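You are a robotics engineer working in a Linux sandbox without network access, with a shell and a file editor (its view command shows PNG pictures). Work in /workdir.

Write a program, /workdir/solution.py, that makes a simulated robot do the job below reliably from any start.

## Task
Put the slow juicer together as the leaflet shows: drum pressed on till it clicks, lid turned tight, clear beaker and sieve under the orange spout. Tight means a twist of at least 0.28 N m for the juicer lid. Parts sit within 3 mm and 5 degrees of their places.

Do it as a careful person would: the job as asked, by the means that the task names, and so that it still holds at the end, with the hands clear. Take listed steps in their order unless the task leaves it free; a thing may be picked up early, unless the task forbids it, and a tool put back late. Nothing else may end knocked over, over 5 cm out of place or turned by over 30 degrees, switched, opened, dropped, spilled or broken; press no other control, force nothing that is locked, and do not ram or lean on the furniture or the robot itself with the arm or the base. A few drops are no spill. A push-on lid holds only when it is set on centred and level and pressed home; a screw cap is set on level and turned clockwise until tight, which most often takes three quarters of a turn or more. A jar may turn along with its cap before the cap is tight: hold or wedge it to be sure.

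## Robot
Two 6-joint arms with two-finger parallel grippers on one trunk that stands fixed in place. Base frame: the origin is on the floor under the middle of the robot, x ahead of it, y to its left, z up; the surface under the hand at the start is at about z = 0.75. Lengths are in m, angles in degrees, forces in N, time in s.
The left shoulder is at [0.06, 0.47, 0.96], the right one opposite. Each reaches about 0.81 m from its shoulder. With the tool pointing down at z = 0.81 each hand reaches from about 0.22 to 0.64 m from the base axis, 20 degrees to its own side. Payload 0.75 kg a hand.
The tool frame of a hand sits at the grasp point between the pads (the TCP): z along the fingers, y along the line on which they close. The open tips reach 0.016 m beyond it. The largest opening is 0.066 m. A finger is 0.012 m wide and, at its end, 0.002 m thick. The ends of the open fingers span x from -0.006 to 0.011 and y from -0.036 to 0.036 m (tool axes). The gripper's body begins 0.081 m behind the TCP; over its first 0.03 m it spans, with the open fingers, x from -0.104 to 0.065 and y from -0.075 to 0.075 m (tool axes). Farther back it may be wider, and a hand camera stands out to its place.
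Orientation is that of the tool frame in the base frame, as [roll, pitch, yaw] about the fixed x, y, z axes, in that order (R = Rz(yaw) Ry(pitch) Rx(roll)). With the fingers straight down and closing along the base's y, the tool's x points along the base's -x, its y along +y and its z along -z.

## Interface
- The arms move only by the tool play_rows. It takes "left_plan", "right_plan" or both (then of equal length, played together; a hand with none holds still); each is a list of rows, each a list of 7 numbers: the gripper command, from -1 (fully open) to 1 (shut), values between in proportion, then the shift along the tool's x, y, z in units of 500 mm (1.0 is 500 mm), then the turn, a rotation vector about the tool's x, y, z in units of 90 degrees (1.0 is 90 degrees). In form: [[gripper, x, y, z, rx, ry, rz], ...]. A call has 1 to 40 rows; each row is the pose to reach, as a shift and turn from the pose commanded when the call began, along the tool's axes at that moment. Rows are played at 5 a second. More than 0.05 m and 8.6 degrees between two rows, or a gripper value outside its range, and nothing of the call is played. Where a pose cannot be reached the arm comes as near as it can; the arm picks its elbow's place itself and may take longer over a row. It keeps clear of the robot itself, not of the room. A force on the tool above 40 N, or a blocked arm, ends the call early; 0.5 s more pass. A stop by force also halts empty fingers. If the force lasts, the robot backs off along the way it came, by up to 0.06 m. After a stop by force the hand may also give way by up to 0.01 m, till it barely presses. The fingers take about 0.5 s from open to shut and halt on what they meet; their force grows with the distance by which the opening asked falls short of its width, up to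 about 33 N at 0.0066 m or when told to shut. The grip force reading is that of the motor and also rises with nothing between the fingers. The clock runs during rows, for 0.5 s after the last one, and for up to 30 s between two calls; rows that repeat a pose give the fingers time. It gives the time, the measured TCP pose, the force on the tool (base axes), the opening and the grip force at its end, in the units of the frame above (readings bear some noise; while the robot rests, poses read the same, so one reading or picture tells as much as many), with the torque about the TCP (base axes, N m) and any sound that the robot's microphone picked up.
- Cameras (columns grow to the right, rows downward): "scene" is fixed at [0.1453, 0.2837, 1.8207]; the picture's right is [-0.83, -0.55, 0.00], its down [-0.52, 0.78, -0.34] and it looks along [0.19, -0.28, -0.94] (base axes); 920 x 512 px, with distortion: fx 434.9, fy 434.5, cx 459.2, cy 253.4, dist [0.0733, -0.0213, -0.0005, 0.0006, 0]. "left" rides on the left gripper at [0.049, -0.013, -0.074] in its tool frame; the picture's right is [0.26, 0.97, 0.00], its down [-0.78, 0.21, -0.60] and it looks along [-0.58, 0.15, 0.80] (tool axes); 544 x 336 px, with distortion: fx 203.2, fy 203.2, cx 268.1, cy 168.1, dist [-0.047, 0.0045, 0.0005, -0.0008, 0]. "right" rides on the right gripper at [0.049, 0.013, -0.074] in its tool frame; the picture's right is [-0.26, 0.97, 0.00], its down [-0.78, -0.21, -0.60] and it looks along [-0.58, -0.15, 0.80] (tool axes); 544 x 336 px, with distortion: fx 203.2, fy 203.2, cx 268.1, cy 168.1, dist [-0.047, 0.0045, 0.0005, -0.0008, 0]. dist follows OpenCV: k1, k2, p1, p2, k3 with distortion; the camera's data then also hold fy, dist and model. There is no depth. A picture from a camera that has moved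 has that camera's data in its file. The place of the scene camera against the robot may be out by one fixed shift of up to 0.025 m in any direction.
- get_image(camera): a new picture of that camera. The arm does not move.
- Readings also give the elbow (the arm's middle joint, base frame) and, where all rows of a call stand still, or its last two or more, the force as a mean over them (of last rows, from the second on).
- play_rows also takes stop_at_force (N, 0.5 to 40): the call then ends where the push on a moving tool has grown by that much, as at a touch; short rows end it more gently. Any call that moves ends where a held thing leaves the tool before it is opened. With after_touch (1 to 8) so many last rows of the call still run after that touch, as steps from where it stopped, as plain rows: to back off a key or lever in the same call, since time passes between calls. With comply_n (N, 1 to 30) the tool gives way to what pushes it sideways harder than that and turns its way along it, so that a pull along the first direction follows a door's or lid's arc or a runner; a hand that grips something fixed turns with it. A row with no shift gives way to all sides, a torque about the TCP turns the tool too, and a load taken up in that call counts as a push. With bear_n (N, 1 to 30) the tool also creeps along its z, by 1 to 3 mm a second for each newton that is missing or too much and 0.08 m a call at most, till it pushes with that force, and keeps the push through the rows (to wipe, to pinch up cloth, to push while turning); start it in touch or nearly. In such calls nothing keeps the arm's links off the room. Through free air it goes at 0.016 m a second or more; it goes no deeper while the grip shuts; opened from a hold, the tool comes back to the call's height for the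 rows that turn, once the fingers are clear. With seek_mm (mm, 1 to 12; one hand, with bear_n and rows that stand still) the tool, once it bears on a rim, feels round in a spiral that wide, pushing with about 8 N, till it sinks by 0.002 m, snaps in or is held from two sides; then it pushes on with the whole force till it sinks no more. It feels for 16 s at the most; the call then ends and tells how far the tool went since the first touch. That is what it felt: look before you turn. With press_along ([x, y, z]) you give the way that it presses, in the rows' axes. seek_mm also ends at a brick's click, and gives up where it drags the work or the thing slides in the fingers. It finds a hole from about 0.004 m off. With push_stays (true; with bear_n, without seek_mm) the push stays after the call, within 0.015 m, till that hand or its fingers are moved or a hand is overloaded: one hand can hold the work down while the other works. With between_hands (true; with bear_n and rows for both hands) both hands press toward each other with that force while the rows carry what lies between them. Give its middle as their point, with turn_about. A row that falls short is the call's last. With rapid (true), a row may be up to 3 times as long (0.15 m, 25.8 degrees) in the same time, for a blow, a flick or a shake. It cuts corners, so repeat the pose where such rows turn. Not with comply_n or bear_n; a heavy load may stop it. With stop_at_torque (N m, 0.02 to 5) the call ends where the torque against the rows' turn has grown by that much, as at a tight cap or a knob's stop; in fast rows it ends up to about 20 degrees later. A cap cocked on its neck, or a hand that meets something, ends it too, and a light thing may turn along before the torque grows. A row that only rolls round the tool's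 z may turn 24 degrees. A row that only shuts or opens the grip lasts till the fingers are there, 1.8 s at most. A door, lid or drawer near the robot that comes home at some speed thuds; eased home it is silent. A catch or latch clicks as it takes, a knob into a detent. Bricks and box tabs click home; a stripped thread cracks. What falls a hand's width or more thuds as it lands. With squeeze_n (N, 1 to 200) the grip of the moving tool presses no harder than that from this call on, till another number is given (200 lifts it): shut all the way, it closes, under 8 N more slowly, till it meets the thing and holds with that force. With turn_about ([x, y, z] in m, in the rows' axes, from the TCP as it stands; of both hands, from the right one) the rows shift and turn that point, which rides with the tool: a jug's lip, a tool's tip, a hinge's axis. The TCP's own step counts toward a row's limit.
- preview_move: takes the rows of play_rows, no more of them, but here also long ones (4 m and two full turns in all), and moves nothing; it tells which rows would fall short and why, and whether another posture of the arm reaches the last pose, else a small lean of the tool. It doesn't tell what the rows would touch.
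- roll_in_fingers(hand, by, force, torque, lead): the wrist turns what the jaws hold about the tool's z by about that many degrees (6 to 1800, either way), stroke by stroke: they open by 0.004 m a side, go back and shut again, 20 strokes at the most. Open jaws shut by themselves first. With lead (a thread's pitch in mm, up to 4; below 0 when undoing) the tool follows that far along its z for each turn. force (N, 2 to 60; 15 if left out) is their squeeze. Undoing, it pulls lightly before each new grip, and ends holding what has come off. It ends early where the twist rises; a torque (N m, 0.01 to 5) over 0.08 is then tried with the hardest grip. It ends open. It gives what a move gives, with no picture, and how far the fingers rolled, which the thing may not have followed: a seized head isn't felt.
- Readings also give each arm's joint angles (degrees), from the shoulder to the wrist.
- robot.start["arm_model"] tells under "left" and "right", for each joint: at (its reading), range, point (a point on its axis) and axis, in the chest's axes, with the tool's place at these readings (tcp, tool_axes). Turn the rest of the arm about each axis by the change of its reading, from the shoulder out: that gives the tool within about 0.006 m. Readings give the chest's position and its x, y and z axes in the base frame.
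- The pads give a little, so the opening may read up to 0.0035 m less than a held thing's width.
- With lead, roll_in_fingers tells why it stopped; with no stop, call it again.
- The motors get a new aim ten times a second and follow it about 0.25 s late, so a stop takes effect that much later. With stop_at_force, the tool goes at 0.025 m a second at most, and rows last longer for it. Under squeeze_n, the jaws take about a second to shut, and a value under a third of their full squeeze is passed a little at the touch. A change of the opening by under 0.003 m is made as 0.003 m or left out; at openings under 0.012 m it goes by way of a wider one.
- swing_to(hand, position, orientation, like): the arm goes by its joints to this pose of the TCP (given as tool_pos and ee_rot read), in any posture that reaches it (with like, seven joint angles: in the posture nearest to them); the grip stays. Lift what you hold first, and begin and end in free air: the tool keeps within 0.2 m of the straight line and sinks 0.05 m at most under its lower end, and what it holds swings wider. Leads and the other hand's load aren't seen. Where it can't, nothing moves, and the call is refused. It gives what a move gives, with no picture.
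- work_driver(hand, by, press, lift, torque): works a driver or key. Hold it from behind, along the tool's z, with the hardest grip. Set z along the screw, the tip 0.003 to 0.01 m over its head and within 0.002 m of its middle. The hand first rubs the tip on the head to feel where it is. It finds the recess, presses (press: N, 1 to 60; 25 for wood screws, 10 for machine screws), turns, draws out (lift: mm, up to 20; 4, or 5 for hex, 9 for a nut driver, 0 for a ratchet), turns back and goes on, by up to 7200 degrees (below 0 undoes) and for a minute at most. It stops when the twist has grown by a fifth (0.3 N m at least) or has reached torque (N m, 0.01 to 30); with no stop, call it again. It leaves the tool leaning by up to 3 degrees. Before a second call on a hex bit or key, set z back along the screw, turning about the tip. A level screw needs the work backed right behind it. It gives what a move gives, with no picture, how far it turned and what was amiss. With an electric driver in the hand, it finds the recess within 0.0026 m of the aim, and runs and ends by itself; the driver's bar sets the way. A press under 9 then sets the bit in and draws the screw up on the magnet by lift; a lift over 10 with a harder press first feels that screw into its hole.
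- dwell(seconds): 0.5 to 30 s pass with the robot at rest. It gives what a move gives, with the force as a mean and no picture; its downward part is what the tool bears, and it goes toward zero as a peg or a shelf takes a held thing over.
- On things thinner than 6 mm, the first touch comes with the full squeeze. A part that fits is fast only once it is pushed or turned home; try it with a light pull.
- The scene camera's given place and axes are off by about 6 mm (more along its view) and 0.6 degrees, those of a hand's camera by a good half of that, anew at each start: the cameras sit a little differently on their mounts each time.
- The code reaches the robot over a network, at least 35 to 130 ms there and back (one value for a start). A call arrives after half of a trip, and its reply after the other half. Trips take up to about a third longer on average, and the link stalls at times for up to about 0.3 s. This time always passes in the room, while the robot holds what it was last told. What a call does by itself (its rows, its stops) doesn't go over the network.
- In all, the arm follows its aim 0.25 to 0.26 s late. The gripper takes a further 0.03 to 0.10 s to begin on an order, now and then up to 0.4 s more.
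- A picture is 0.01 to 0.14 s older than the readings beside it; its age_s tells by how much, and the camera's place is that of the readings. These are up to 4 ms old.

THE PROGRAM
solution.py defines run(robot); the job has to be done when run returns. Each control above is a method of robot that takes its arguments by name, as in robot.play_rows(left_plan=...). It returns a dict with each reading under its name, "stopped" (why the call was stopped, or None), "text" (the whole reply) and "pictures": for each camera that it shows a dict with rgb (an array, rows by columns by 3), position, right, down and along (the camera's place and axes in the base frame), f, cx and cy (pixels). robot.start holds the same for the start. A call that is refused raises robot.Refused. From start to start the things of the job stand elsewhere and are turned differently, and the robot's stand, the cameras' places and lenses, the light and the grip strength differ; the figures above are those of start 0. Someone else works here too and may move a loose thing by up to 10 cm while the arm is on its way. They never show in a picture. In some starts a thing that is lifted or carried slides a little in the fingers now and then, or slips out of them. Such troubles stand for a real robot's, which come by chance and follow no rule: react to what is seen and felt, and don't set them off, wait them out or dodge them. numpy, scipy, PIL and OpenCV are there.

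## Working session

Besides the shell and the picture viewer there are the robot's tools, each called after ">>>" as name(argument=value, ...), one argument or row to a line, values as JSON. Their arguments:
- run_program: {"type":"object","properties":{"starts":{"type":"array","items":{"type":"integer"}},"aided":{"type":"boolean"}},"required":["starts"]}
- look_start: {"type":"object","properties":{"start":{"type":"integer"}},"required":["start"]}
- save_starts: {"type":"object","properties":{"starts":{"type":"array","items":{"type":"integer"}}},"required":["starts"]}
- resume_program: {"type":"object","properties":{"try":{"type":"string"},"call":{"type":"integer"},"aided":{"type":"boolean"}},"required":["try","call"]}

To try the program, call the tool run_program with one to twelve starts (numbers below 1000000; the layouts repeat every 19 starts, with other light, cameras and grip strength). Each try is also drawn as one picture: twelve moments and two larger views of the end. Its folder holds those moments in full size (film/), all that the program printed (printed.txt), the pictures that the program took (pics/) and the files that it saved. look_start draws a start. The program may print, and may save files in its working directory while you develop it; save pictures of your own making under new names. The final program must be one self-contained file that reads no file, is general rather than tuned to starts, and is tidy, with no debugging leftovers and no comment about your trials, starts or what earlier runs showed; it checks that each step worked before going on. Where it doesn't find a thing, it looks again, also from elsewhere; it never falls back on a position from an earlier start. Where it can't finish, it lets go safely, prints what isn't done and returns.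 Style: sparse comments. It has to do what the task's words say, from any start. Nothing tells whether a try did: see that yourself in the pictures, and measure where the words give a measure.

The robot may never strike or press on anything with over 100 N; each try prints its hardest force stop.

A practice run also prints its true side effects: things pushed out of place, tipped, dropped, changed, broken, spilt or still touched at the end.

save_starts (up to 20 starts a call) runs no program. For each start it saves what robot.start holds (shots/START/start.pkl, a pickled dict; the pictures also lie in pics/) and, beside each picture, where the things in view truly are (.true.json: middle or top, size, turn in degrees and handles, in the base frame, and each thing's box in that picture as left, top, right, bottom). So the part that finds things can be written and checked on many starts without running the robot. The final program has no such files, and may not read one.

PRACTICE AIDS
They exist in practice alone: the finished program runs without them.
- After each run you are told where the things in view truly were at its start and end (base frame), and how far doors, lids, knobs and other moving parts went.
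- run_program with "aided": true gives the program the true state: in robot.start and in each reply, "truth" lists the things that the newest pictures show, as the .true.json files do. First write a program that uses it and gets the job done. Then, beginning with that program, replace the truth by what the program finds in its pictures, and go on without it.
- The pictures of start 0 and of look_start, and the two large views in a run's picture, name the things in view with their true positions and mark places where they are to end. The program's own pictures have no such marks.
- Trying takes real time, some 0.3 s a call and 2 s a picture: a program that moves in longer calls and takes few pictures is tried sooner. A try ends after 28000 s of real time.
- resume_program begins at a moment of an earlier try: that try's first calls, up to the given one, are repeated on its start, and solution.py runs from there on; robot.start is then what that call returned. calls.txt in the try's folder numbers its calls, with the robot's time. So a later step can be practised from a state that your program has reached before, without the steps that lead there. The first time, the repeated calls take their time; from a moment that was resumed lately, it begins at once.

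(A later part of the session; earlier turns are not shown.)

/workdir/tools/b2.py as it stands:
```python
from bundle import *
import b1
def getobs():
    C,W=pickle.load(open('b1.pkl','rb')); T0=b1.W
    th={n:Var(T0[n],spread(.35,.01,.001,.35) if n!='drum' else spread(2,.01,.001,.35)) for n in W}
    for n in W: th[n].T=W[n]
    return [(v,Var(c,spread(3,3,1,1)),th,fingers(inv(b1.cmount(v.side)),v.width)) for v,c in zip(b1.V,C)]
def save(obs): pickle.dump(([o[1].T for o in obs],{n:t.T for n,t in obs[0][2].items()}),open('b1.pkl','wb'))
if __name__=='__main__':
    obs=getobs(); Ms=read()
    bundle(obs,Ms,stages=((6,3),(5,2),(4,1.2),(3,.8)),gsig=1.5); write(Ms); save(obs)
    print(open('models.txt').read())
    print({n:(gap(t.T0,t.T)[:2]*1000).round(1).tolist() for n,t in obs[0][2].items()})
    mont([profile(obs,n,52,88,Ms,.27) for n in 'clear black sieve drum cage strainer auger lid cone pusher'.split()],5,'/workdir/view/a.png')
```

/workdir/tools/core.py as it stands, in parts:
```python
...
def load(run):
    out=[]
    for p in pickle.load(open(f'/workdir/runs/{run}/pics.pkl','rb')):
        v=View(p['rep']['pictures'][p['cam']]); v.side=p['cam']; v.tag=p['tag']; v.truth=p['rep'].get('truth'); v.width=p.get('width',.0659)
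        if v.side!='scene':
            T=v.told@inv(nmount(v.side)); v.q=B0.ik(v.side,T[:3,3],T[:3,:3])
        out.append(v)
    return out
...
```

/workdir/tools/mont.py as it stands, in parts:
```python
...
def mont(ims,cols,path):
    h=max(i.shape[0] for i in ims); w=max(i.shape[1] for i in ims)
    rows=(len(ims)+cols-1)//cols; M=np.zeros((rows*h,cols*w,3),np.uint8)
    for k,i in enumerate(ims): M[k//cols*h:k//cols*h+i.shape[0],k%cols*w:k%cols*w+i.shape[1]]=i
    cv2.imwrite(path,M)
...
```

```bash
cd /workdir && cat src/50_arm.py tools/dbg.py tools/x1.py tools/x2.py tools/tape.py tools/core.py tools/build.py
```

```text
# ---------------------------------------------------------------- arms

UPPER, FORE, PALM, CRANK = .3058, .3, .1997, 11.23
LIMITS = np.array([(-170, 170), (-88, 78), (-5, 160), (-165, 165), (-100, 120), (-165, 165)])
OPEN = 66 * MM


class Trouble(Exception):
    """A step that did not work out."""


def chain(q):
    """The tool's pose in the shoulder's axes, and each joint's twist."""
    T, twists = np.eye(4), []
    for angle, axis, length in zip(q, 'zyyzyz', (0, UPPER, FORE, 0, 0, PALM)):
        way = T[:3, 'xyz'.index(axis)]
        twists.append(np.r_[np.cross(T[:3, 3], way), way])
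        R = turn(axis, angle)
        T = T @ pose(R[:, 2] * length, R)
    return T, np.array(twists).T


def solve(T, near):
    """The joint angles, nearest to near, that give the tool this pose; None out of reach."""
    wrist = T[:3, 3] - T[:3, 2] * PALM
    span = norm(wrist)
    if not .1 < span < UPPER + FORE - MM:
        return None
    heading, slope = bearing(wrist), np.arccos(wrist[2] / span) / DEG
    upper = slope - np.arccos((UPPER ** 2 + span ** 2 - FORE ** 2) / (2 * UPPER * span)) / DEG
    fore = slope + np.arccos((FORE ** 2 + span ** 2 - UPPER ** 2) / (2 * FORE * span)) / DEG
    M = (turn('z', heading) @ turn('y', fore)).T @ T[:3, :3]
    options = [np.array([heading, upper, fore - upper, bearing(s * M[:2, 2]), s * np.arccos(np.clip(M[2, 2], -1, 1)) / DEG,
                         bearing(s * M[2, :2] * [-1, 1])]) for s in (1, -1)]
    return min(options, key=lambda q: norm(q - near))


def pointing(heading, tilt):
    """Tool axes with the fingers leaning from straight down toward a heading, the camera beneath them."""
    return turn('z', heading) @ turn('y', 180 - tilt)


class Joints(Frame):
    """The tool as the joint readings q place it; T holds the readings' offsets."""
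    q = None

    def world(self):
        return self.parent.world() @ chain(self.q + self.T)[0]

    def sway(self, size):
        J = self.parent.sway(size)
        J[:, self.columns] += adjoint(self.parent.world()) @ chain(self.q + self.T)[1] * DEG
        return J

    def correct(self, error):
        self.T = self.T + error


class Arm:
    SLACK = spread(.6, .6, .15, .15)
    REACH = .585

    def __init__(self, robot, belief, name):
        self.robot, self.belief, self.name = robot, belief, name
        self.side = 1 if name == 'left' else -1
        start = robot.start
        self.shoulder = np.add(start['chest position'], start['arm_model'][name]['point'][1]).round(3)
        self.stand = Frame(belief, pose(self.shoulder), spread(3, 2, .6, .6))
        self.joints = Joints(belief, np.zeros(6), (1.5, 1.5, 1.5, 3.5, 3, 3.5), self.stand)
        self.hand = Frame(belief, np.eye(4), self.SLACK, self.joints)
        mount = inv(self.reading(start)) @ View(start['pictures'][name]).told
        self.camera = Frame(belief, mount, spread(2, 4, .22, .22), self.hand)
        self.fingers = [Frame(belief, np.eye(4), spread(.1, .1, .01, .01), self.hand, FINGERS[s]) for s in (1, -1)]
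        self.lag = {1: np.array([.25, .6, .1, 0, 0, 0]), -1: np.array([-.25, -.6, -.5, 0, 0, 0])}
        self.opening = OPEN
        self.read(start)
        self.command = self.joints.q

    def reading(self, reply):
        R = Rotation.from_euler('xyz', reply[self.name + '_ee_rot'], degrees=True).as_matrix()
        return pose(reply[self.name + '_tool_pos'], R)

    def read(self, reply):
        rough = np.delete(reply[self.name + '_joint angles'], 2) * [-self.side, 1, 1, -self.side, 1, -self.side]
        rough += [0, CRANK, -CRANK, 0, 0, 0]
        q = solve(shifted(self.reading(reply), -self.shoulder), rough)
        q = rough if q is None or norm(q - rough) > 4 else q
        keep = 1.0 if self.joints.q is None else np.exp(-norm(q - self.joints.q) / 40)
        self.joints.q, self.hand.T = q, step(keep * gap(np.eye(4), self.hand.T))
        self.belief.loosen(self.hand, self.SLACK * np.sqrt(1 - keep ** 2), keep)
        self.width, self.reply = reply[self.name + '_width'], reply
        self.force = np.array(reply[self.name + '_contact_force'])
        self.torque = np.array(reply[self.name + '_torque'])
        for finger, side in zip(self.fingers, (1, -1)):
            finger.T = pose((0, side * self.width / 2, 0))

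    @property
    def pose(self):
        return self.hand.world()

    def heading(self, point):
        return bearing(point - self.shoulder)

    def stretch(self, T):
        return norm(T[:3, 3] - T[:3, 2] * PALM - self.shoulder)

    def angles(self, T, near=None):
        """The readings at which the hand truly has this pose; None where it cannot."""
        near = self.joints.q * [1, 1, 1, .3, 1, .3] if near is None else near
        q = solve(inv(self.stand.world()) @ T @ inv(self.hand.T), near + self.joints.T)
        if q is None or self.stretch(T) > self.REACH + .012:
            return None
        q = q - self.joints.T
        return q if (q > LIMITS[:, 0]).all() and (q < LIMITS[:, 1]).all() else None

    def pose_at(self, q):
        return self.stand.world() @ chain(q + self.joints.T)[0] @ self.hand.T

    def play(self, commands, **options):
        """Plays joint commands as rows, split where they are too long."""
        path = [self.command]
        for q in commands:
            d = gap(chain(path[-1])[0], chain(q)[0])
            count = int(max(norm(d[:3]) / .036, norm(d[3:]) / DEG / 6, abs(q - path[-1]).max() / 9)) + 1
            path += list(np.linspace(path[-1], q, count + 1)[1:])
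        grip = float(np.clip(1 - 2 * self.opening / OPEN, -1, 1))
        for first in range(1, len(path), 40):
            origin, part = chain(self.command)[0], path[first:first + 40]
            rows = [[grip, *(gap(origin, chain(q)[0]) / ([.5] * 3 + [np.pi / 2] * 3)).tolist()] for q in part]
            reply = self.robot.play_rows(**{self.name + '_plan': rows}, **options)
            self.read(reply)
            halted = reply['stopped'] or 'now the measured' in reply['text']
            self.command = self.joints.q if halted else part[-1]
            if halted:
                return False
        return True

    def follow(self, path, free=True, **options):
        """Goes through joint readings, leading each joint by what its friction holds it back."""
        commands, last, lead = [], self.joints.q, self.command - self.joints.q
        for q in path:
            way = np.where(abs(q - last) > .02, np.sign(q - last), 0)
            lead = np.choose(way.astype(int) + 1, [self.lag[-1], lead, self.lag[1]])
            commands.append(q + lead)
            last = np.where(way == 0, last, q)
        before = self.joints.q
        done = self.play(commands + commands[-1:], **options)
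        if done and free:
            for j in range(3):
                if way[j] and abs(path[-1][j] - before[j]) > .08:
                    lag = self.lag[way[j]]
                    lag[j] = np.clip(lag[j] + .7 * (path[-1][j] - self.joints.q[j]), -2.5, 2.5)
        return done

    def glide(self, *goals, pace=.03, **options):
        """Moves the hand along straight lines, by pace a row."""
        path, T, q = [], self.pose, self.joints.q
        for goal in goals:
            d = gap(T, goal)
            count = int(max(norm(d[:3]), norm(d[3:]) * .2) / pace) + 1
            for share in np.arange(1, count + 1) / count:
                q = self.angles(T @ step(d * share), q)
                if q is None:
                    raise Trouble(f'the {self.name} arm cannot reach')
                path.append(q)
            T = goal
        return self.follow(path, **options)

    def swing(self, goal):
        """Moves the hand by the joints' shortest way."""
        q = self.angles(goal)
        if q is None:
            raise Trouble(f'the {self.name} arm cannot reach')
        return self.follow([q])

    def settle(self, goal, within=1.2 * MM, tries=4):
        for _ in range(tries):
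            if norm(self.pose[:3, 3] - goal[:3, 3]) < within:
                break
            self.glide(goal)

    def grip(self, opening, rows=3, **options):
        self.opening = opening
        self.play([self.command] * rows, **options)

    def look(self):
        view = View(self.robot.get_image(camera=self.name)['pictures'][self.name])
        view.camera, view.T = self.camera, self.camera.world()
        return view


# ================================================================ development hooks
import pickle, time, traceback
np.set_printoptions(precision=3, suppress=True, linewidth=200)
NAMES = {'slow juicer base': 'base', 'green wiper cage': 'cage', 'clear juice beaker': 'clear', 'froth sieve': 'sieve', 'orange seal': 'seal', 'cone strainer': 'strainer', 'black pulp beaker': 'black', 'brown auger': 'auger', 'cream feed cone': 'cone', 'black pusher': 'pusher', 'juicing drum': 'drum', 'juicer lid': 'lid', 'left juicer tray': 'ltray', 'right juicer tray': 'rtray'}
KEYS = ('time_s', 'left_', 'right_', 'left j', 'right j', 'chest')
class Tap:
    """records every call"""
    def __init__(s, robot):
        s.robot, s.start, s.Refused, s.calls, s.truth, s.pics = robot, robot.start, robot.Refused, [], {}, 0
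        s.note(robot.start)
    def note(s, r):
        for t in r.get('truth') or []:
            if t['name'] in NAMES: s.truth[NAMES[t['name']]] = t
    def __getattr__(s, name):
        def call(**kw):
            r = getattr(s.robot, name)(**kw); s.note(r); s.calls.append((name, kw, r))
            if name == 'get_image': s.pics += 1
            else:
                odd = [l for l in r['text'].split('\n') if l and not l.startswith(KEYS) and not l.startswith('truth')]
                if odd or r['stopped']: print('   call', len(s.calls), 'says', r['stopped'], '|', ' '.join(odd)[:400])
            return r
        return call
    def tp(s, name):
        t = s.truth[name]
        return pose([*t['centre'][:2], t['foot_top_z'][0]], turn('z', t['yaw'] + 90))
    def tell(s, name):
        t = s.truth.get(name)
        return t and (t['centre'], t['foot_top_z'], t['yaw'], t['tilt'])
    def dump(s):
        pickle.dump((dict(s.start), s.calls), open('tape.pkl', 'wb'))
def mm(v): return (np.asarray(v) * 1000).round(1).tolist()
def aim(arm,point,heading,tilt,dist,off=14):
    R=pointing(heading,tilt); d=R@[-np.sin(off*DEG),arm.side*.06,np.cos(off*DEG)]
    return pose(point-d*dist-R@arm.camera.T[:3,3],R)
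def run(robot):
    tap=Tap(robot); b=Belief(); arms=[Arm(tap,b,n) for n in ('left','right')]
    try:
        for a in arms:
            g=pose([.27,a.side*.50,1.10],pointing(0,0)); a.swing(g); print('park',mm(a.pose[:3,3]-g[:3,3]),a.lag)
        tap.get_image(camera='scene')
        for a in arms:
            tray=tap.tp('ltray' if a.side>0 else 'rtray')[:3,3]+[0,0,.02]; base=tap.tp('base')[:3,3]+[0,0,.05]
            for p,h,t,d in ((tray,0,-5,.30),(tray+[0,a.side*.07,0],a.side*10,15,.24),(tray-[0,a.side*.06,0],-a.side*45,20,.24),(base,-a.side*50,25,.26),(base,-a.side*15,30,.22)):
                g=aim(a,p,h,t,d); q=a.angles(g)
                if q is None: print('skip',g[:3,3],a.stretch(g)); continue
                a.swing(g); e=[mm(a.pose[:3,3]-g[:3,3])]
                for k in range(2): a.glide(g); e.append(mm(a.pose[:3,3]-g[:3,3]))
                print(a.name,g[:3,3],q.round(0),e,a.lag[1][:3],a.lag[-1][:3]); a.look()
            a.swing(pose([.27,a.side*.50,1.10],pointing(0,0)))
    except Exception: traceback.print_exc()
    tap.dump()
def swing_to(a,q):
    T=shifted(chain(q)[0],a.shoulder); like=np.insert((q-[0,CRANK,-CRANK,0,0,0])*[-a.side,1,1,-a.side,1,-a.side],2,0)
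    r=a.robot.swing_to(hand=a.name,position=T[:3,3].tolist(),orientation=Rotation.from_matrix(T[:3,:3]).as_euler('xyz',degrees=True).tolist(),like=like.tolist())
    a.read(r); a.command=q
def run(robot):
    tap=Tap(robot); b=Belief(); arms=[Arm(tap,b,n) for n in ('left','right')]; out=[]
    try:
        for a in arms: swing_to(a,a.angles(pose([.27,a.side*.50,1.10],pointing(0,0)))); print((a.command-a.joints.q).round(2),a.reply['time_s'])
        for a,P in ((arms[0],([.40,.03,.95],-52,28)),(arms[1],([.36,-.3,.9],-10,28))):
            q=a.angles(pose(P[0],pointing(*P[1:]))); swing_to(a,q); print(q,(a.command-a.joints.q).round(2),a.reply['time_s'])
            def log(tag): print(a.name[0],tag,'cmd',(a.command-q).round(2),'at',(a.joints.q-q).round(2),'tcp',mm(chain(a.joints.q)[0][:3,3]-chain(q)[0][:3,3]))
            for k in range(6): a.play([q]*(1 if k<3 else 6)); log('still')
            for k in range(2): a.read(tap.dwell(seconds=2)); log('dwell')
            for d in (3,-3,3,-3):
                a.play([q+d*np.array([1,1,1,0,0,0])]); a.play([q+x*np.array([1,1,1,0,0,0]) for x in np.linspace(d,0,5)]+[q]); log('back from %d'%d)
                a.play([q]); log('still'); a.read(tap.dwell(seconds=3)); log('dwell')
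            swing_to(a,a.angles(pose([.27,a.side*.50,1.10],pointing(0,0))))
    except Exception: traceback.print_exc()
    tap.dump()
from core import *
def loadtape(run):
    run=glob.glob(f'/workdir/runs/{run}*')[0]
    return pickle.load(open(run+'/tape.pkl','rb'))
class Fake:
    def __init__(s,start): s.start=start
def joints(run):
    start,calls=loadtape(run); b=Belief(); A={n:Arm(Fake(start),b,n) for n in ('left','right')}; out=[]
    for k,(name,kw,r) in enumerate(calls):
        if name!='play_rows': continue
        for n,a in A.items():
            if n+'_plan' in kw:
                q0=a.joints.q; rows=kw[n+'_plan']; T=chain(a.command)[0]@step(np.array(rows[-1][1:])*([.5]*3+[np.pi/2]*3)); a.read(r); c0=a.command; a.command=solve(T,a.joints.q)
                out.append((k+1,n,len(rows),q0,c0,a.command,a.joints.q,a.force,r['time_s']))
                if r['stopped']: a.command=a.joints.q
    return out
if __name__=='__main__':
    for k,n,rows,q0,c0,c,q,F,t in joints(sys.argv[1]): print(k,n[0],rows,'%.1f'%t,'dcmd',(c-c0)[:3].round(2),'moved',(q-q0)[:3].round(2),'lead',(c-q).round(2),F)
"""dev helpers on top of src/*.py"""
import glob, pickle, sys, json
sys.path.insert(0,'/workdir/tools')
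for _f in sorted(glob.glob('/workdir/src/*.py')): exec(compile(open(_f).read(),_f,'exec'))
import base as B0
from mont import mont
from scipy.optimize import least_squares
np.set_printoptions(precision=3, suppress=True, linewidth=200)
SHAPES={'slow juicer base':BASE,'green wiper cage':CAGE,'clear juice beaker':CLEAR,'froth sieve':SIEVE,'orange seal':SEAL,'cone strainer':STRAINER,'black pulp beaker':BLACK,'brown auger':AUGER,'cream feed cone':CONE,'black pusher':PUSHER,'juicing drum':DRUM,'juicer lid':LID,'left juicer tray':TRAY,'right juicer tray':TRAY}
SHORT=dict(zip(SHAPES,'base cage clear sieve seal strainer black auger cone pusher drum lid ltray rtray'.split()))
SH={SHORT[k]:v for k,v in SHAPES.items()}
def nmount(side):
    sg=-1 if side=='left' else 1
    return pose([.0486,sg*.0129,-.075],Rotation.from_euler('ZXZ',[-90+sg*14.84,36.645,180],degrees=True).as_matrix())
def true_pose(t):
    R=turn('z',t['yaw']+90); p=np.array([*t['centre'][:2],t['foot_top_z'][0]])
    if t['name']=='juicing drum': p=p-R@[0,0,0]
    return pose(p,R)
def true_poses(things): return {SHORT[t['name']]:true_pose(t) for t in things if t['name'] in SHORT}
def load(run):
    out=[]
    for p in pickle.load(open(f'/workdir/runs/{run}/pics.pkl','rb')):
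        v=View(p['rep']['pictures'][p['cam']]); v.side=p['cam']; v.tag=p['tag']; v.truth=p['rep'].get('truth'); v.width=p.get('width',.0659)
        if v.side!='scene':
            T=v.told@inv(nmount(v.side)); v.q=B0.ik(v.side,T[:3,3],T[:3,:3])
        out.append(v)
    return out
def fingers(hand,w): return [(FINGERS[s],hand@pose([0,s*w/2,0])) for s in (1,-1)]
COLS=[(0,0,255),(0,255,255),(255,0,255),(255,255,0),(0,255,0),(255,128,0)]
def draw(view,items,scene,sc=3,box=None,gamma=.7,size=None,dots=True,mask=None,r=6):
    im=(255*(view.rgb[:,:,::-1]/255.)**gamma).astype(np.uint8); H,W=im.shape[:2]
    if mask is not None: im[mask]=im[mask]*.6+np.array([0,0,100])
    pts=[view.trace(sh,T,scene,2) for sh,T in items]
    if box is None: box=(0,0,W,H)
    elif isinstance(box,str):
        uv=pts[0][2]; c=(uv.min(0)+uv.max(0))/2 if len(uv) else np.array([W/2,H/2]); b=int(min(H,np.ptp(uv,axis=0).max()+30)) if len(uv) else H
        x0=int(np.clip(c[0]-b/2,0,W-b)); y0=int(np.clip(c[1]-b/2,0,H-b)); box=(x0,y0,x0+b,y0+b); sc=size/b
    im=cv2.resize(im[box[1]:box[3],box[0]:box[2]],None,fx=sc,fy=sc,interpolation=cv2.INTER_CUBIC)
    if dots:
      for i,X,uv,n,K,G in pts:
        for p,g in zip(uv,G):
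            cv2.circle(im,tuple(np.round(((p-box[:2]+.5)*sc-.5)*8).astype(int)),r,COLS[g%6],-1,cv2.LINE_AA,3)
    return im if getattr(view,'side','')=='scene' else np.ascontiguousarray(im[::-1,::-1])
def pick(at,w,pred,sig):
    s=w*np.exp(-.5*((at-pred[:,None])/sig)**2); k=s.argmax(1); j=np.arange(len(k)); return at[j,k],s[j,k]
def rays(view,stepx=1):
    H,W=view.rgb.shape[:2]; g=np.stack(np.meshgrid(np.arange(0,W,stepx),np.arange(0,H,stepx)),-1).reshape(-1,1,2).astype(np.float32)
    K=np.array([[view.focus[0],0,view.centre[0]],[0,view.focus[1],view.centre[1]],[0,0,1]])
    u=cv2.undistortPoints(g,K,np.array(view.distortion,float))[:,0]; return np.c_[u,np.ones(len(u))]
import glob,sys
src=''.join(open(f).read() for f in sorted(glob.glob('/workdir/src/*.py')))
for extra in sys.argv[1:]: src+='\n'+open('/workdir/tools/'+extra+'.py').read()
compile(src,'solution.py','exec'); open('/workdir/solution.py','w').write(src); print(len(src.split('\n')),'lines')
```

View /workdir/start0/pics/000_scene.png

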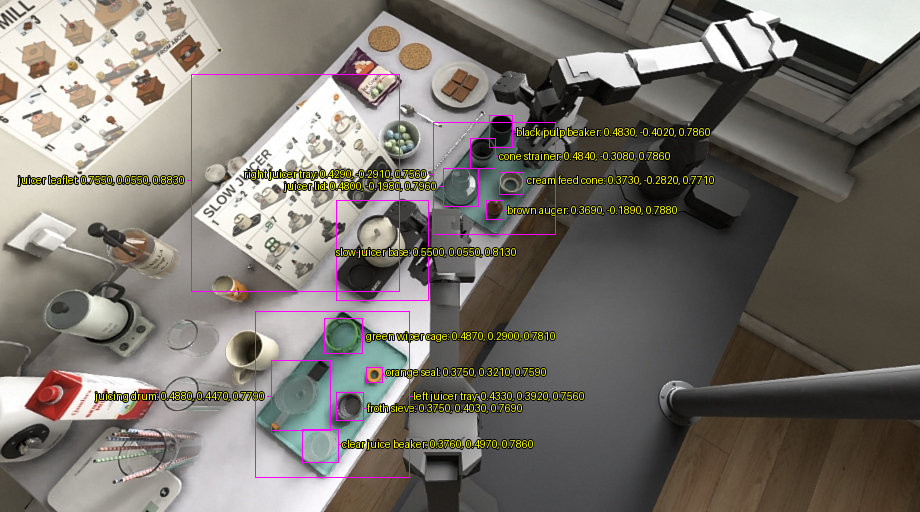

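```bash
cd /workdir && cat runs/009_start10/printed.txt | cut -c1-220 | head -90; cat tools/mont.py tools/bundle.py tools/models.txt tools/b3.py; ls runs/008_start10/pics runs/004_start8 | head -80
```

```text
[ 0.26 -0.79  0.01  0.1   0.06 -0.02] 2.1
[-0.62 -0.73 -0.13  0.11  0.07 -0.41] 3.7
[-52.368  34.802  71.613   0.242  45.586  -0.494] [ 0.   -0.43 -1.02 -0.12 -0.35  0.09] 5.8
l still cmd [0. 0. 0. 0. 0. 0.] at [-0.    0.56  0.85  0.12  0.4  -0.09] tcp [-3.0, 4.4, -11.6]
l still cmd [0. 0. 0. 0. 0. 0.] at [ 0.02  0.54  0.85  0.11  0.31 -0.06] tcp [-2.7, 4.3, -11.3]
l still cmd [0. 0. 0. 0. 0. 0.] at [ 0.01  0.55  0.81  0.12  0.34 -0.07] tcp [-2.7, 4.2, -11.2]
l still cmd [0. 0. 0. 0. 0. 0.] at [ 0.02  0.59  0.72  0.11  0.39 -0.07] tcp [-2.5, 4.0, -11.1]
l still cmd [0. 0. 0. 0. 0. 0.] at [ 0.01  0.63  0.64  0.12  0.43 -0.07] tcp [-2.4, 3.8, -11.0]
l still cmd [0. 0. 0. 0. 0. 0.] at [ 0.01  0.6   0.74  0.12  0.26 -0.08] tcp [-2.4, 3.7, -11.1]
l dwell cmd [0. 0. 0. 0. 0. 0.] at [-0.    0.64  0.67  0.13  0.29 -0.09] tcp [-2.3, 3.5, -11.1]
l dwell cmd [0. 0. 0. 0. 0. 0.] at [ 0.    0.7   0.59  0.12  0.32 -0.09] tcp [-2.1, 3.3, -11.1]
l back from 3 cmd [0. 0. 0. 0. 0. 0.] at [ 0.16  1.92  1.01  0.2   0.07 -0.27] tcp [-1.9, 5.8, -25.3]
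l still cmd [0. 0. 0. 0. 0. 0.] at [ 0.16  1.93  0.94  0.14  0.13 -0.14] tcp [-1.9, 5.6, -25.0]
l dwell cmd [0. 0. 0. 0. 0. 0.] at [ 0.14  1.91  0.76  0.15  0.12 -0.17] tcp [-1.5, 4.8, -23.7]
l back from -3 cmd [0. 0. 0. 0. 0. 0.] at [-0.27  0.5  -0.04 -0.1   0.34  0.  ] tcp [-2.9, -1.0, -5.1]
l still cmd [0. 0. 0. 0. 0. 0.] at [-0.23  0.55  0.01 -0.13  0.35  0.05] tcp [-2.8, -0.6, -5.9]
l dwell cmd [0. 0. 0. 0. 0. 0.] at [-0.2   0.54  0.15 -0.15  0.31  0.1 ] tcp [-2.9, 0.0, -6.7]
l back from 3 cmd [0. 0. 0. 0. 0. 0.] at [ 0.16  1.89  1.05 -0.03  0.26 -0.2 ] tcp [-2.8, 6.1, -25.5]
l still cmd [0. 0. 0. 0. 0. 0.] at [ 0.16  1.85  1.06 -0.02  0.19 -0.21] tcp [-2.7, 5.9, -25.1]
l dwell cmd [0. 0. 0. 0. 0. 0.] at [ 0.17  1.75  0.99 -0.03  0.16 -0.19] tcp [-2.3, 5.6, -23.6]
l back from -3 cmd [0. 0. 0. 0. 0. 0.] at [-0.35  0.14  0.61  0.1  -0.25 -0.21] tcp [-3.8, -0.3, -5.0]
l still cmd [0. 0. 0. 0. 0. 0.] at [-0.35  0.18  0.55  0.09 -0.13 -0.2 ] tcp [-3.8, -0.2, -5.2]
l dwell cmd [0. 0. 0. 0. 0. 0.] at [-0.3   0.25  0.6   0.06 -0.16 -0.13] tcp [-3.6, 0.2, -6.2]
[ 41.892   8.243 120.15  -35.805  39.155  77.607] [ 0.37 -0.06 -0.03 -0.49 -0.17  0.41] 52.6
r still cmd [0. 0. 0. 0. 0. 0.] at [-0.36  0.17  0.03  0.41  0.09 -0.3 ] tcp [-0.1, -2.1, -1.6]
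r still cmd [0. 0. 0. 0. 0. 0.] at [-0.38  0.07  0.15  0.42  0.02 -0.41] tcp [-0.4, -2.4, -1.6]
r still cmd [0. 0. 0. 0. 0. 0.] at [-0.31  0.12  0.14  0.35  0.12 -0.27] tcp [-0.6, -2.4, -1.8]
r still cmd [0. 0. 0. 0. 0. 0.] at [-0.3   0.11  0.2   0.31  0.08 -0.22] tcp [-0.8, -2.5, -2.0]
r still cmd [0. 0. 0. 0. 0. 0.] at [-0.24  0.15  0.27  0.22  0.02 -0.05] tcp [-1.1, -2.4, -2.5]
r still cmd [0. 0. 0. 0. 0. 0.] at [-0.26  0.2   0.22  0.36  0.08 -0.26] tcp [-1.2, -2.4, -2.7]
r dwell cmd [0. 0. 0. 0. 0. 0.] at [-0.23  0.19  0.3   0.3   0.03 -0.16] tcp [-1.5, -2.5, -3.0]
r dwell cmd [0. 0. 0. 0. 0. 0.] at [-0.21  0.22  0.3   0.28  0.02 -0.13] tcp [-1.5, -2.4, -3.1]
r back from 3 cmd [0. 0. 0. 0. 0. 0.] at [ 0.22  1.04  0.89  0.18 -0.08 -0.14] tcp [-6.0, -3.1, -10.7]
r still cmd [0. 0. 0. 0. 0. 0.] at [ 0.18  1.    0.89  0.24 -0.12 -0.15] tcp [-5.9, -3.1, -10.5]
r dwell cmd [0. 0. 0. 0. 0. 0.] at [ 0.15  0.95  0.79  0.22 -0.08 -0.12] tcp [-5.3, -2.9, -9.7]
r back from -3 cmd [0. 0. 0. 0. 0. 0.] at [-0.49  0.16  0.1   0.26 -0.1  -0.01] tcp [0.5, -2.6, -1.7]
r still cmd [0. 0. 0. 0. 0. 0.] at [-0.51  0.17  0.25  0.3  -0.21 -0.  ] tcp [-0.1, -2.9, -2.5]
r dwell cmd [0. 0. 0. 0. 0. 0.] at [-0.5   0.19  0.31  0.38 -0.2  -0.11] tcp [-0.6, -3.1, -3.0]
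r back from 3 cmd [0. 0. 0. 0. 0. 0.] at [ 0.17  1.13  0.81  0.46  0.03 -0.4 ] tcp [-6.2, -3.2, -11.1]
r still cmd [0. 0. 0. 0. 0. 0.] at [ 0.21  1.12  0.79  0.32  0.06 -0.27] tcp [-6.0, -3.1, -10.8]
r dwell cmd [0. 0. 0. 0. 0. 0.] at [ 0.11  1.03  0.76  0.33 -0.06 -0.32] tcp [-5.3, -3.0, -10.1]
r back from -3 cmd [0. 0. 0. 0. 0. 0.] at [-0.36  0.13 -0.06  0.21  0.15  0.17] tcp [0.7, -2.0, -0.7]
r still cmd [0. 0. 0. 0. 0. 0.] at [-0.34  0.13 -0.04  0.19  0.13  0.2 ] tcp [0.6, -2.0, -0.8]
r dwell cmd [0. 0. 0. 0. 0. 0.] at [-0.32  0.21 -0.    0.24  0.12  0.14] tcp [0.2, -2.0, -1.5]
import sys,pickle,cv2,numpy as np,glob
def mont(ims,cols,path):
    h=max(i.shape[0] for i in ims); w=max(i.shape[1] for i in ims)
    rows=(len(ims)+cols-1)//cols; M=np.zeros((rows*h,cols*w,3),np.uint8)
    for k,i in enumerate(ims): M[k//cols*h:k//cols*h+i.shape[0],k%cols*w:k%cols*w+i.shape[1]]=i
    cv2.imwrite(path,M)
if __name__=='__main__':
    run=sys.argv[1]; P=pickle.load(open(run+'/pics.pkl','rb')); idx=eval(sys.argv[2]) if len(sys.argv)>2 else range(len(P))
    sc=float(sys.argv[3]) if len(sys.argv)>3 else 1; cols=int(sys.argv[4]) if len(sys.argv)>4 else 3
    ims=[]
    for k in idx:
        p=P[k]; im=np.ascontiguousarray(p['rep']['pictures'][p['cam']]['rgb'][:,:,::-1])
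        if p['cam']!='scene' and len(sys.argv)<=5: im=np.ascontiguousarray(im[::-1,::-1])
        im=cv2.resize(im,None,fx=sc,fy=sc,interpolation=cv2.INTER_CUBIC if sc>1 else cv2.INTER_AREA)
        cv2.putText(im,f"{k} {p['cam']} {p['tag']}",(4,14),0,.5,(0,255,255),1); ims.append(im)
    mont(ims,cols,'view/m.png')
"""geometry bundle: numbers written as <name=value> in a template are tuned"""
from core import *
import re, core
def parse(txt):
    vals={}; cnt=[0]
    def sub(m):
        name,val=m.group(1),m.group(2)
        if not name: name=f'_{cnt[0]}'; cnt[0]+=1
        if val: vals[name]=float(val[1:])
        return f'v["{name}"]'
    return re.sub(r'<([A-Za-z]\w*)?(=-?[\d.]+)?>',sub,txt),vals
class Model:
    def __init__(s,txt):
        s.txt=txt; src,s.v=parse(txt); s.code=compile(src,'m','eval'); s.names=list(s.v); s.v0=dict(s.v)
    def shape(s,name=None,d=0):
        v=dict(s.v)
        if name: v[name]+=d
        return eval(s.code,{**vars(core),'v':v})
    def text(s,plain=False):
        cnt=[0]
        def sub(m):
            name=m.group(1); key=name
            if not name: key=f'_{cnt[0]}'; cnt[0]+=1
            val=('%.1f'%s.v[key]).rstrip('0').rstrip('.') or '0'
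            if val=='-0': val='0'
            return val if plain else f'<{name or ""}={val}>' if m.group(2) else f'<{name}>'
        return re.sub(r'<([A-Za-z]\w*)?(=-?[\d.]+)?>',sub,s.txt)
def read(path='/workdir/tools/models.txt'):
    return {m.group(1):Model(m.group(2).strip()) for m in re.finditer(r'^(\w+) = (.*?)(?=^\w+ = |\Z)',open(path).read(),re.S|re.M)}
def write(Ms,path='/workdir/tools/models.txt'):
    open(path,'w').write(''.join(f'{n} = {m.text()}\n' for n,m in Ms.items()))
    src=open('/workdir/src/25_parts.py').read(); head=src[:src.index('TRAY = ')]
    open('/workdir/src/25_parts.py','w').write(head+''.join(f'{n} = {m.text(True)}\n' for n,m in Ms.items()))
def mname(n): return 'TRAY' if 'tray' in n else n.upper()
class Var:
    def __init__(s,T,sig): s.T=s.T0=T; s.sig=np.maximum(sig,1e-7)
def bundle(obs,Ms,stages=((5,2),(4,1.2),(3,.8)),gsig=1.0,far=.42,free=None):
    """obs: list of (view, camVar, {name: Var}, extra occluders in camera axes)"""
    vs=[]
    for v,c,th,ex in obs:
        for x in [c,*th.values()]:
            if not any(x is y for y in vs): x.k=6*len(vs); vs.append(x)
    N=6*len(vs); G={}
    for n,m in Ms.items():
        if free is None or n in free: G[n]=N; N+=len(m.names)
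    for reach,sg in stages:
        S={n:m.shape() for n,m in Ms.items()}; dS={}
        for n in G:
            dS[n]=[]
            for p in Ms[n].names:
                for e in (.01,-.01):
                    s=Ms[n].shape(p,e)
                    if len(s.points)==len(S[n].points) and len(s.walls)==len(S[n].walls): break
                dS[n].append((s,e))
        blocks=[]
        for v,c,th,ex in obs:
            v.T=c.T; bodies=[(S[mname(n)],t.T) for n,t in th.items()]+[(s,c.T@T) for s,T in ex]
            for n,t in th.items():
                if norm(t.T[:3,3]-c.T[:3,3])>far: continue
                mn=mname(n); i,X,uv,nn,K,Gr=v.trace(S[mn],t.T,bodies)
                if len(i)<8: continue
                L=v.lever(X,nn); cols=list(range(c.k,c.k+6))+list(range(t.k,t.k+6)); J=[-L@adjoint(c.T),L@adjoint(t.T)]
                if mn in G and Ms[mn].names:
                    eye=apply(inv(t.T),c.T[:3,3]); P0=S[mn].edges(eye)[0][i]
                    J.append(np.stack([(((s.edges(eye)[0][i]-P0)@t.T[:3,:3].T)*L[:,:3]).sum(1)/e for s,e in dS[mn]],1)); cols+=list(range(G[mn],G[mn]+len(dS[mn])))
                blocks.append((np.array(cols),np.hstack(J),*v.marks(uv,nn,K,reach),mn,Gr))
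        x0=np.zeros(N); pr=np.zeros(N)
        for x in vs: x0[x.k:x.k+6]=gap(x.T0,x.T); pr[x.k:x.k+6]=1/x.sig**2
        for n,k in G.items(): m=Ms[n]; x0[k:k+len(m.names)]=[m.v[p]-m.v0[p] for p in m.names]; pr[k:k+len(m.names)]=1/gsig**2
        d=np.zeros(N)
        for it in range(8):
            H=np.diag(pr); b=-pr*x0; stat={}
            for cols,J,at,w,mn,Gr in blocks:
                a,ww=nearest(at,w,J@d[cols],sg); H[np.ix_(cols,cols)]+=(J.T*ww)@J; b[cols]+=(J.T*ww)@a
                if it==7:
                    for g in np.unique(Gr): s=stat.setdefault(mn,{}).setdefault(int(g),[0,0]); s[0]+=(Gr==g).sum(); s[1]+=ww[Gr==g].sum()
            d=np.linalg.solve(H,b)
        for x in vs: x.T=x.T@step(d[x.k:x.k+6])
        for n,k in G.items():
            for j,p in enumerate(Ms[n].names): Ms[n].v[p]+=d[k+j]
    for n,s in stat.items(): print(n,round(sum(x[1] for x in s.values())/sum(x[0] for x in s.values()),2),' '.join(f'{g}:{x[1]/x[0]:.2f}' for g,x in sorted(s.items())))
def profile(obs,name,R,Z,Ms,far=.25,res=.25):
    """(r,z) map of ring edge evidence"""
    r,z=np.meshgrid(np.arange(0,R,res)*MM,np.arange(Z+4,-4,-res)*MM); acc=np.zeros(r.shape); cnt=np.zeros(r.shape)+1e-6
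    S={n:m.shape() for n,m in Ms.items()}
    for v,c,th,ex in obs:
        if name not in th or norm(th[name].T[:3,3]+[0,0,Z*MM/2]-c.T[:3,3])>far: continue
        v.T=c.T; T=th[name].T; im=v.image; gx=cv2.Sobel(im,-1,1,0)/8; gy=cv2.Sobel(im,-1,0,1)/8
        bodies=[(S[mname(n)],t.T) for n,t in th.items() if n!=name]+[(s,c.T@T_) for s,T_ in ex]
        for a in np.arange(0,360,7.5)*DEG:
            X=apply(T,np.stack([r*np.cos(a),r*np.sin(a),z],-1)); uv=v.project(X); t=v.project(X+T[:3,:3]@[-np.sin(a),np.cos(a),0]*1e-4)-uv; t/=norm(t,axis=-1,keepdims=True)
            ok=v.inside(uv); Xs=X[::12,::12].reshape(-1,3); hid=np.zeros(len(Xs),bool)
            for s,P in bodies: hid|=s.hides(apply(inv(P),c.T[:3,3]),apply(inv(P),Xs))
            ok&=~cv2.resize(hid.reshape(X[::12,::12].shape[:2]).astype(np.uint8),r.shape[::-1],interpolation=0).astype(bool)
            m=uv.astype(np.float32); X_,Y_,I=(cv2.remap(g,m,None,1) for g in (gx,gy,im))
            e=(norm(X_*t[...,1:]-Y_*t[...,:1],axis=-1)-1.5*norm(X_*t[...,:1]+Y_*t[...,1:],axis=-1)).clip(0)/(25+I[...,0].clip(0))**.7
            acc+=ok*e/(e+.15); cnt+=ok
    m=acc/cnt; m=(m-m.min())/(m.max()-m.min()); im=cv2.applyColorMap((255*m**1.3).astype(np.uint8),cv2.COLORMAP_INFERNO); k=1.6
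    im=cv2.resize(im,None,fx=k,fy=k); px=lambda rr,zz:(int(rr/res*k),int((Z+4-zz)/res*k))
    for rr in range(0,R,5):
        for zz in range(0,Z+4,5): cv2.circle(im,px(rr,zz),1 if rr%10 or zz%10 else 2,(255,255,0),-1)
    for zz in range(0,Z+4,10): cv2.putText(im,str(zz),px(1,zz),0,.4,(255,255,255))
    cv2.putText(im,name,px(10,Z+1),0,.5,(255,255,255)); return im
TRAY = Shape(outline(<a=105.2>, <b=150.2>, <r=13.6>, <=10.3>, TEAL, -1) + outline(<c=104.7>, <d=149.8>, <r>, <=3.9>, TEAL, 1))
BASE = Shape(outline(<a=59.4>, <b=134.4>, <r=22.2>, <=11.4>, face=-1) + outline(<a>, <b>, <r>, <=2.8>, face=1)
             + [ring(<=53.8>, <=12.3>, face=1)]
             + [ring(r, z, span=span, face=face) for span in ((-65, 65), (115, 245))
                for r, z, face in ((<o=47.7>, <t=109.5>, -1), (<i=43.7>, <t>, 1), (<o>, <u=100.3>, 1), (<i>, <u>, -1))]
             + [ring(r, <=16.3>, at=(0, y)) for r in (<=31.5>, <=31.5>) for y in (<y=95.3>, -<y>)],
             [(<=54.2>, 14, <=49.7>, 97), (<s=5.8>, 104, <s>, 124)], [[(53.5, 12), (49, 99), (0, 99)]],
             [box((-56, 56), (-128, 128), (2, 10))])
CLEAR = Shape([ring(29.5, 64), ring(<=27.4>, 64), ring(<=29.2>, 0, face=1)]
              + [ring(<=29.6>, z, ORANGE) for z in (<=52.9>, <=36.8>, <=20.8>)], [(<r=29.6>, 3, <r>, 61)])
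BLACK = Shape([ring(<=29.2>, <h=64>), ring(<=27>, <h>), ring(<=29.1>, <=1.4>)], [(<r=29.2>, 3, <r>, 61)],
              [[(0, 3), (27.3, 3), (27.3, 63), (29, 63), (29, 0)]])
SIEVE = Shape([ring(<=29.3>, <=31.1>), ring(<=24.9>, <=31.1>), ring(<=23.4>, <=14.4>, face=-1), ring(<=16.9>, <=3.2>, face=-1),
               ring(<=29.2>, <=21.2>, face=1)], [], [[(0, 1), (19, 1), (23, 14), (25, 30), (29, 30), (25, 16), (20, 0)]])
SEAL = Shape([ring(<a=17>, <h=9.9>), ring(<b=10.1>, <h>), ring(<a>, <g=0.8>), ring(<b>, <g>)], [(<a>, 1, <a>, 9)],
             [[(10.3, 0), (10.3, 9.3), (16.8, 9.3), (16.8, 0)]])
DRUM = Shape([ring(<=42.5>, <=50.2>), ring(<r=43.1>, <=36.9>, DARK), ring(<r>, <=22.8>, DARK), ring(<=43.2>, <=1.5>, face=1),
              ring(<=41.1>, <=0.4>, face=-1), ring(<=7.7>, <=14>)]
             + [line((x, -46, z), (x, -<e=81.7>, z)) for x in (-<w=12.9>, <w>) for z in (<l=0.6>, <h=19.5>)]
             + [line((x, -<e>, <l>), (x, -<e>, <h>)) for x in (-<w>, <w>)]
             + [line((-<v=6.6>, y, <k=16.7>), (<v>, y, <k>)) for y in (<f=83.8>, <g=76.7>)]
             + [line((x, y, <m=1>), (x, y, <k>)) for x in (-<v>, <v>) for y in (<f>, <g>)],
             [(<q=42.9>, 3, <q>, 47)], [], [box((-12, 12), (-79, -43), (1.5, 18.5)), box((-8, 8), (80, 84), (2, 13))])
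CAGE = Shape([ring(r, z) for r in (<=37.4>, <=34.6>) for z in (<=55>, <=43.7>)]
             + [ring(r, z) for r in (<=37.6>, <=34.1>) for z in (<=6.7>, <=0.1>)], [],
             [[(35, low), (35, high), (37, high), (37, low)] for low, high in ((43.5, 54.5), (.5, 5.5))])
STRAINER = Shape([ring(<=32.9>, <=64.8>), ring(<=28.9>, <=64.9>), ring(<=27.6>, <=51.8>, face=-1), ring(<=31.5>, <=52.5>, face=1),
                  ring(<=24.1>, <=11>), ring(<=22.3>, <=0.4>, face=1)], [(<=24.1>, 10, <=30>, 48)],
                 [[(20, 0), (29.3, 51), (29.3, 64), (32.5, 64), (31.5, 51), (29.5, 50), (22, 0)]])
AUGER = Shape([ring(<=6.9>, <=67.5>), ring(<=18.7>, <=43.4>), ring(<=21.9>, <=34>), ring(<=16.1>, <=0.2>, face=1)],
              [(<r=6.8>, 57, <r>, 66), (<=8.8>, 52, <=18.3>, 44)], [[(0, 67), (6.5, 67), (6.5, 54), (19, 42), (15, 0)]])
LID = Shape([ring(<=21.7>, <=84.8>), ring(<=22.8>, <=38>, face=1), ring(<=40.1>, <=37.9>), ring(<=46.4>, <=31>, face=-1),
             ring(<=47.6>, <=1.5>, face=1), ring(<=46.7>, <=8.2>, face=1)], [(<r=23>, 44, <r>, 81), (<s=47>, 10, <s>, 28)])
CONE = Shape([ring(<=31>, <=34>), ring(<=28.8>, <=33.9>), ring(<=16.8>, <=15.1>), ring(<=16.9>, <=0.5>), ring(<=30.9>, <=24.4>, face=1),
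              ring(<=19.4>, <=1.3>, face=1)], [(<r=30.9>, 25, <r>, 33)],
             [[(17, 0), (17, 13.5), (29.2, 25), (29.2, 33), (30.7, 33), (30.7, 24), (19, 12), (19, 0)]])
PUSHER = Shape([ring(<=13.3>, <=70.4>, face=-1), ring(<=20.5>, <=39.8>), ring(<=15.9>, <=1.2>)], [(<r=13.8>, 48, <r>, 67), (<s=15.3>, 2, <s>, 32)],
               [[(0, 68.5), (13.5, 68.5), (13.5, 45), (20, 39), (15.5, 35), (15.5, 0)]])
from b2 import *
obs=getobs(); Ms=read()
bundle(obs,Ms,stages=((4,1.5),(3,.8),(3,.6)),gsig=1.5); write(Ms); save(obs)
print(Ms['DRUM'].text(),Ms['BASE'].text())
# arm model
for side in ('left','right'):
    O=[o for o in obs if o[0].side==side]; Mt=b1.cmount(side)
    def tq(q):
        a=np.radians(q[1]+11.23); b=np.radians(q[1]+q[3]); R=B0.fk(side,q)[1]; z=R[:,2]; h=np.array([np.cos(np.radians(q[0])),(-1 if side=='left' else 1)*np.sin(np.radians(q[0])),0])
        t=z@h
        return np.array([.3058*np.sin(a)*1.6+.3*np.sin(b)*1.0+.06*t,.3*np.sin(b)*1.0+.06*t,np.hypot(z[0],z[1])])
    for mode in (0,1,2,3):
        def res(x):
            r=[]
            for v,c,th,ex in O:
                q=v.q+B0.q7(x[:6])
                if mode&1: t=tq(v.q); q=q+np.array([0,x[6]*t[0],0,x[7]*t[1],0,0,0]); R=B0.fk(side,q)[1]; Rf=B0.Rz((-1 if side=='left' else 1)*q[0])@B0.Ry(q[1]+q[3]); ax5=Rf[:,2]; ax6=(Rf@B0.Rz((-1 if side=='left' else 1)*q[4]))[:,1]; m=np.cross(R[:,2],[0,0,-1]); q=q+np.array([0,0,0,0,(-1 if side=='left' else 1)*x[8]*(m@ax5),x[9]*(m@ax6),0])
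                T=pose(*B0.fk(side,q))@Mt
                if mode&2: T=pose(B0.SH[side])@step(x[10:16]*spread(1,1,1,1))@pose(-B0.SH[side])@T
                D=c.T@inv(T); r.append(np.r_[(c.T[:3,3]-T[:3,3])*1000,Rotation.from_matrix(D[:3,:3]).as_rotvec()/DEG*3])
            return np.r_[np.ravel(r),x*.02]
        s=least_squares(res,np.zeros(16),loss='soft_l1',f_scale=.7); r=s.fun[:-16].reshape(-1,6)/[1,1,1,3,3,3]
        print(side,mode,s.x.round(2),'rms',r.std(0).round(2),'mad',(1.48*np.median(abs(r),0)).round(2))
        if mode==1: print(r.round(1).tolist())
runs/004_start8:
calls.txt
film
film.png
log.pkl
pics
pics.pkl
printed.txt
solution.py

runs/008_start10/pics:
000_left.json
000_left.png
000_right.json
000_right.png
000_scene.json
000_scene.png
004_scene.json
004_scene.png
008_left.json
008_left.png
013_left.json
013_left.png
018_left.json
018_left.png
024_right.json
024_right.png
029_right.json
029_right.png
034_right.json
034_right.png
039_right.json
039_right.png
044_right.json
044_right.png
```

```bash
cd /workdir && python3 - <<'E'
import cv2,glob,sys
sys.path.insert(0,'tools')
from mont import mont
fs=sorted(glob.glob('runs/008_start10/pics/0[0-9][0-9]_[lr]*.png'))[2:]
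mont([cv2.imread(f)[::-1,::-1].copy() for f in fs],3,'view/m.png')
E
python3 -c "
import pickle
P=pickle.load(open('/workdir/runs/004_start8/pics.pkl','rb'))
print([(k,p['cam'],p['tag']) for k,p in enumerate(P)])
P=pickle.load(open('/workdir/runs/003_start8/pics.pkl','rb'))
print([(k,p['cam'],p['tag']) for k,p in enumerate(P)])
"
```

```text
[(0, 'left', 'clear'), (1, 'left', 'clear'), (2, 'left', 'clear'), (3, 'left', 'sieve'), (4, 'left', 'sieve'), (5, 'left', 'sieve'), (6, 'left', 'seal'), (7, 'left', 'seal'), (8, 'left', 'seal'), (9, 'left', 'drum'), (10, 'left', 'drum'), (11, 'left', 'drum'), (12, 'left', 'cage'), (13, 'left', 'cage'), (14, 'left', 'cage'), (15, 'left', 'ringL'), (16, 'left', 'ringL'), (17, 'left', 'ringL'), (18, 'left', 'base'), (19, 'left', 'base'), (20, 'left', 'base'), (21, 'right', 'pusher'), (22, 'right', 'pusher'), (23, 'right', 'pusher'), (24, 'right', 'cone'), (25, 'right', 'cone'), (26, 'right', 'cone'), (27, 'right', 'auger'), (28, 'right', 'auger'), (29, 'right', 'auger'), (30, 'right', 'black'), (31, 'right', 'black'), (32, 'right', 'black'), (33, 'right', 'strainer'), (34, 'right', 'strainer'), (35, 'right', 'strainer'), (36, 'right', 'lid'), (37, 'right', 'lid'), (38, 'right', 'lid'), (39, 'right', 'ringR'), (40, 'right', 'ringR'), (41, 'right', 'ringR'), (42, 'right', 'base'), (43, 'right', 'base'), (44, 'right', 'base')]
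[(0, 'left', ''), (1, 'left', ''), (2, 'left', ''), (3, 'left', ''), (4, 'left', ''), (5, 'left', ''), (6, 'left', ''), (7, 'right', ''), (8, 'right', ''), (9, 'right', ''), (10, 'right', ''), (11, 'right', ''), (12, 'right', ''), (13, 'right', '')]
```

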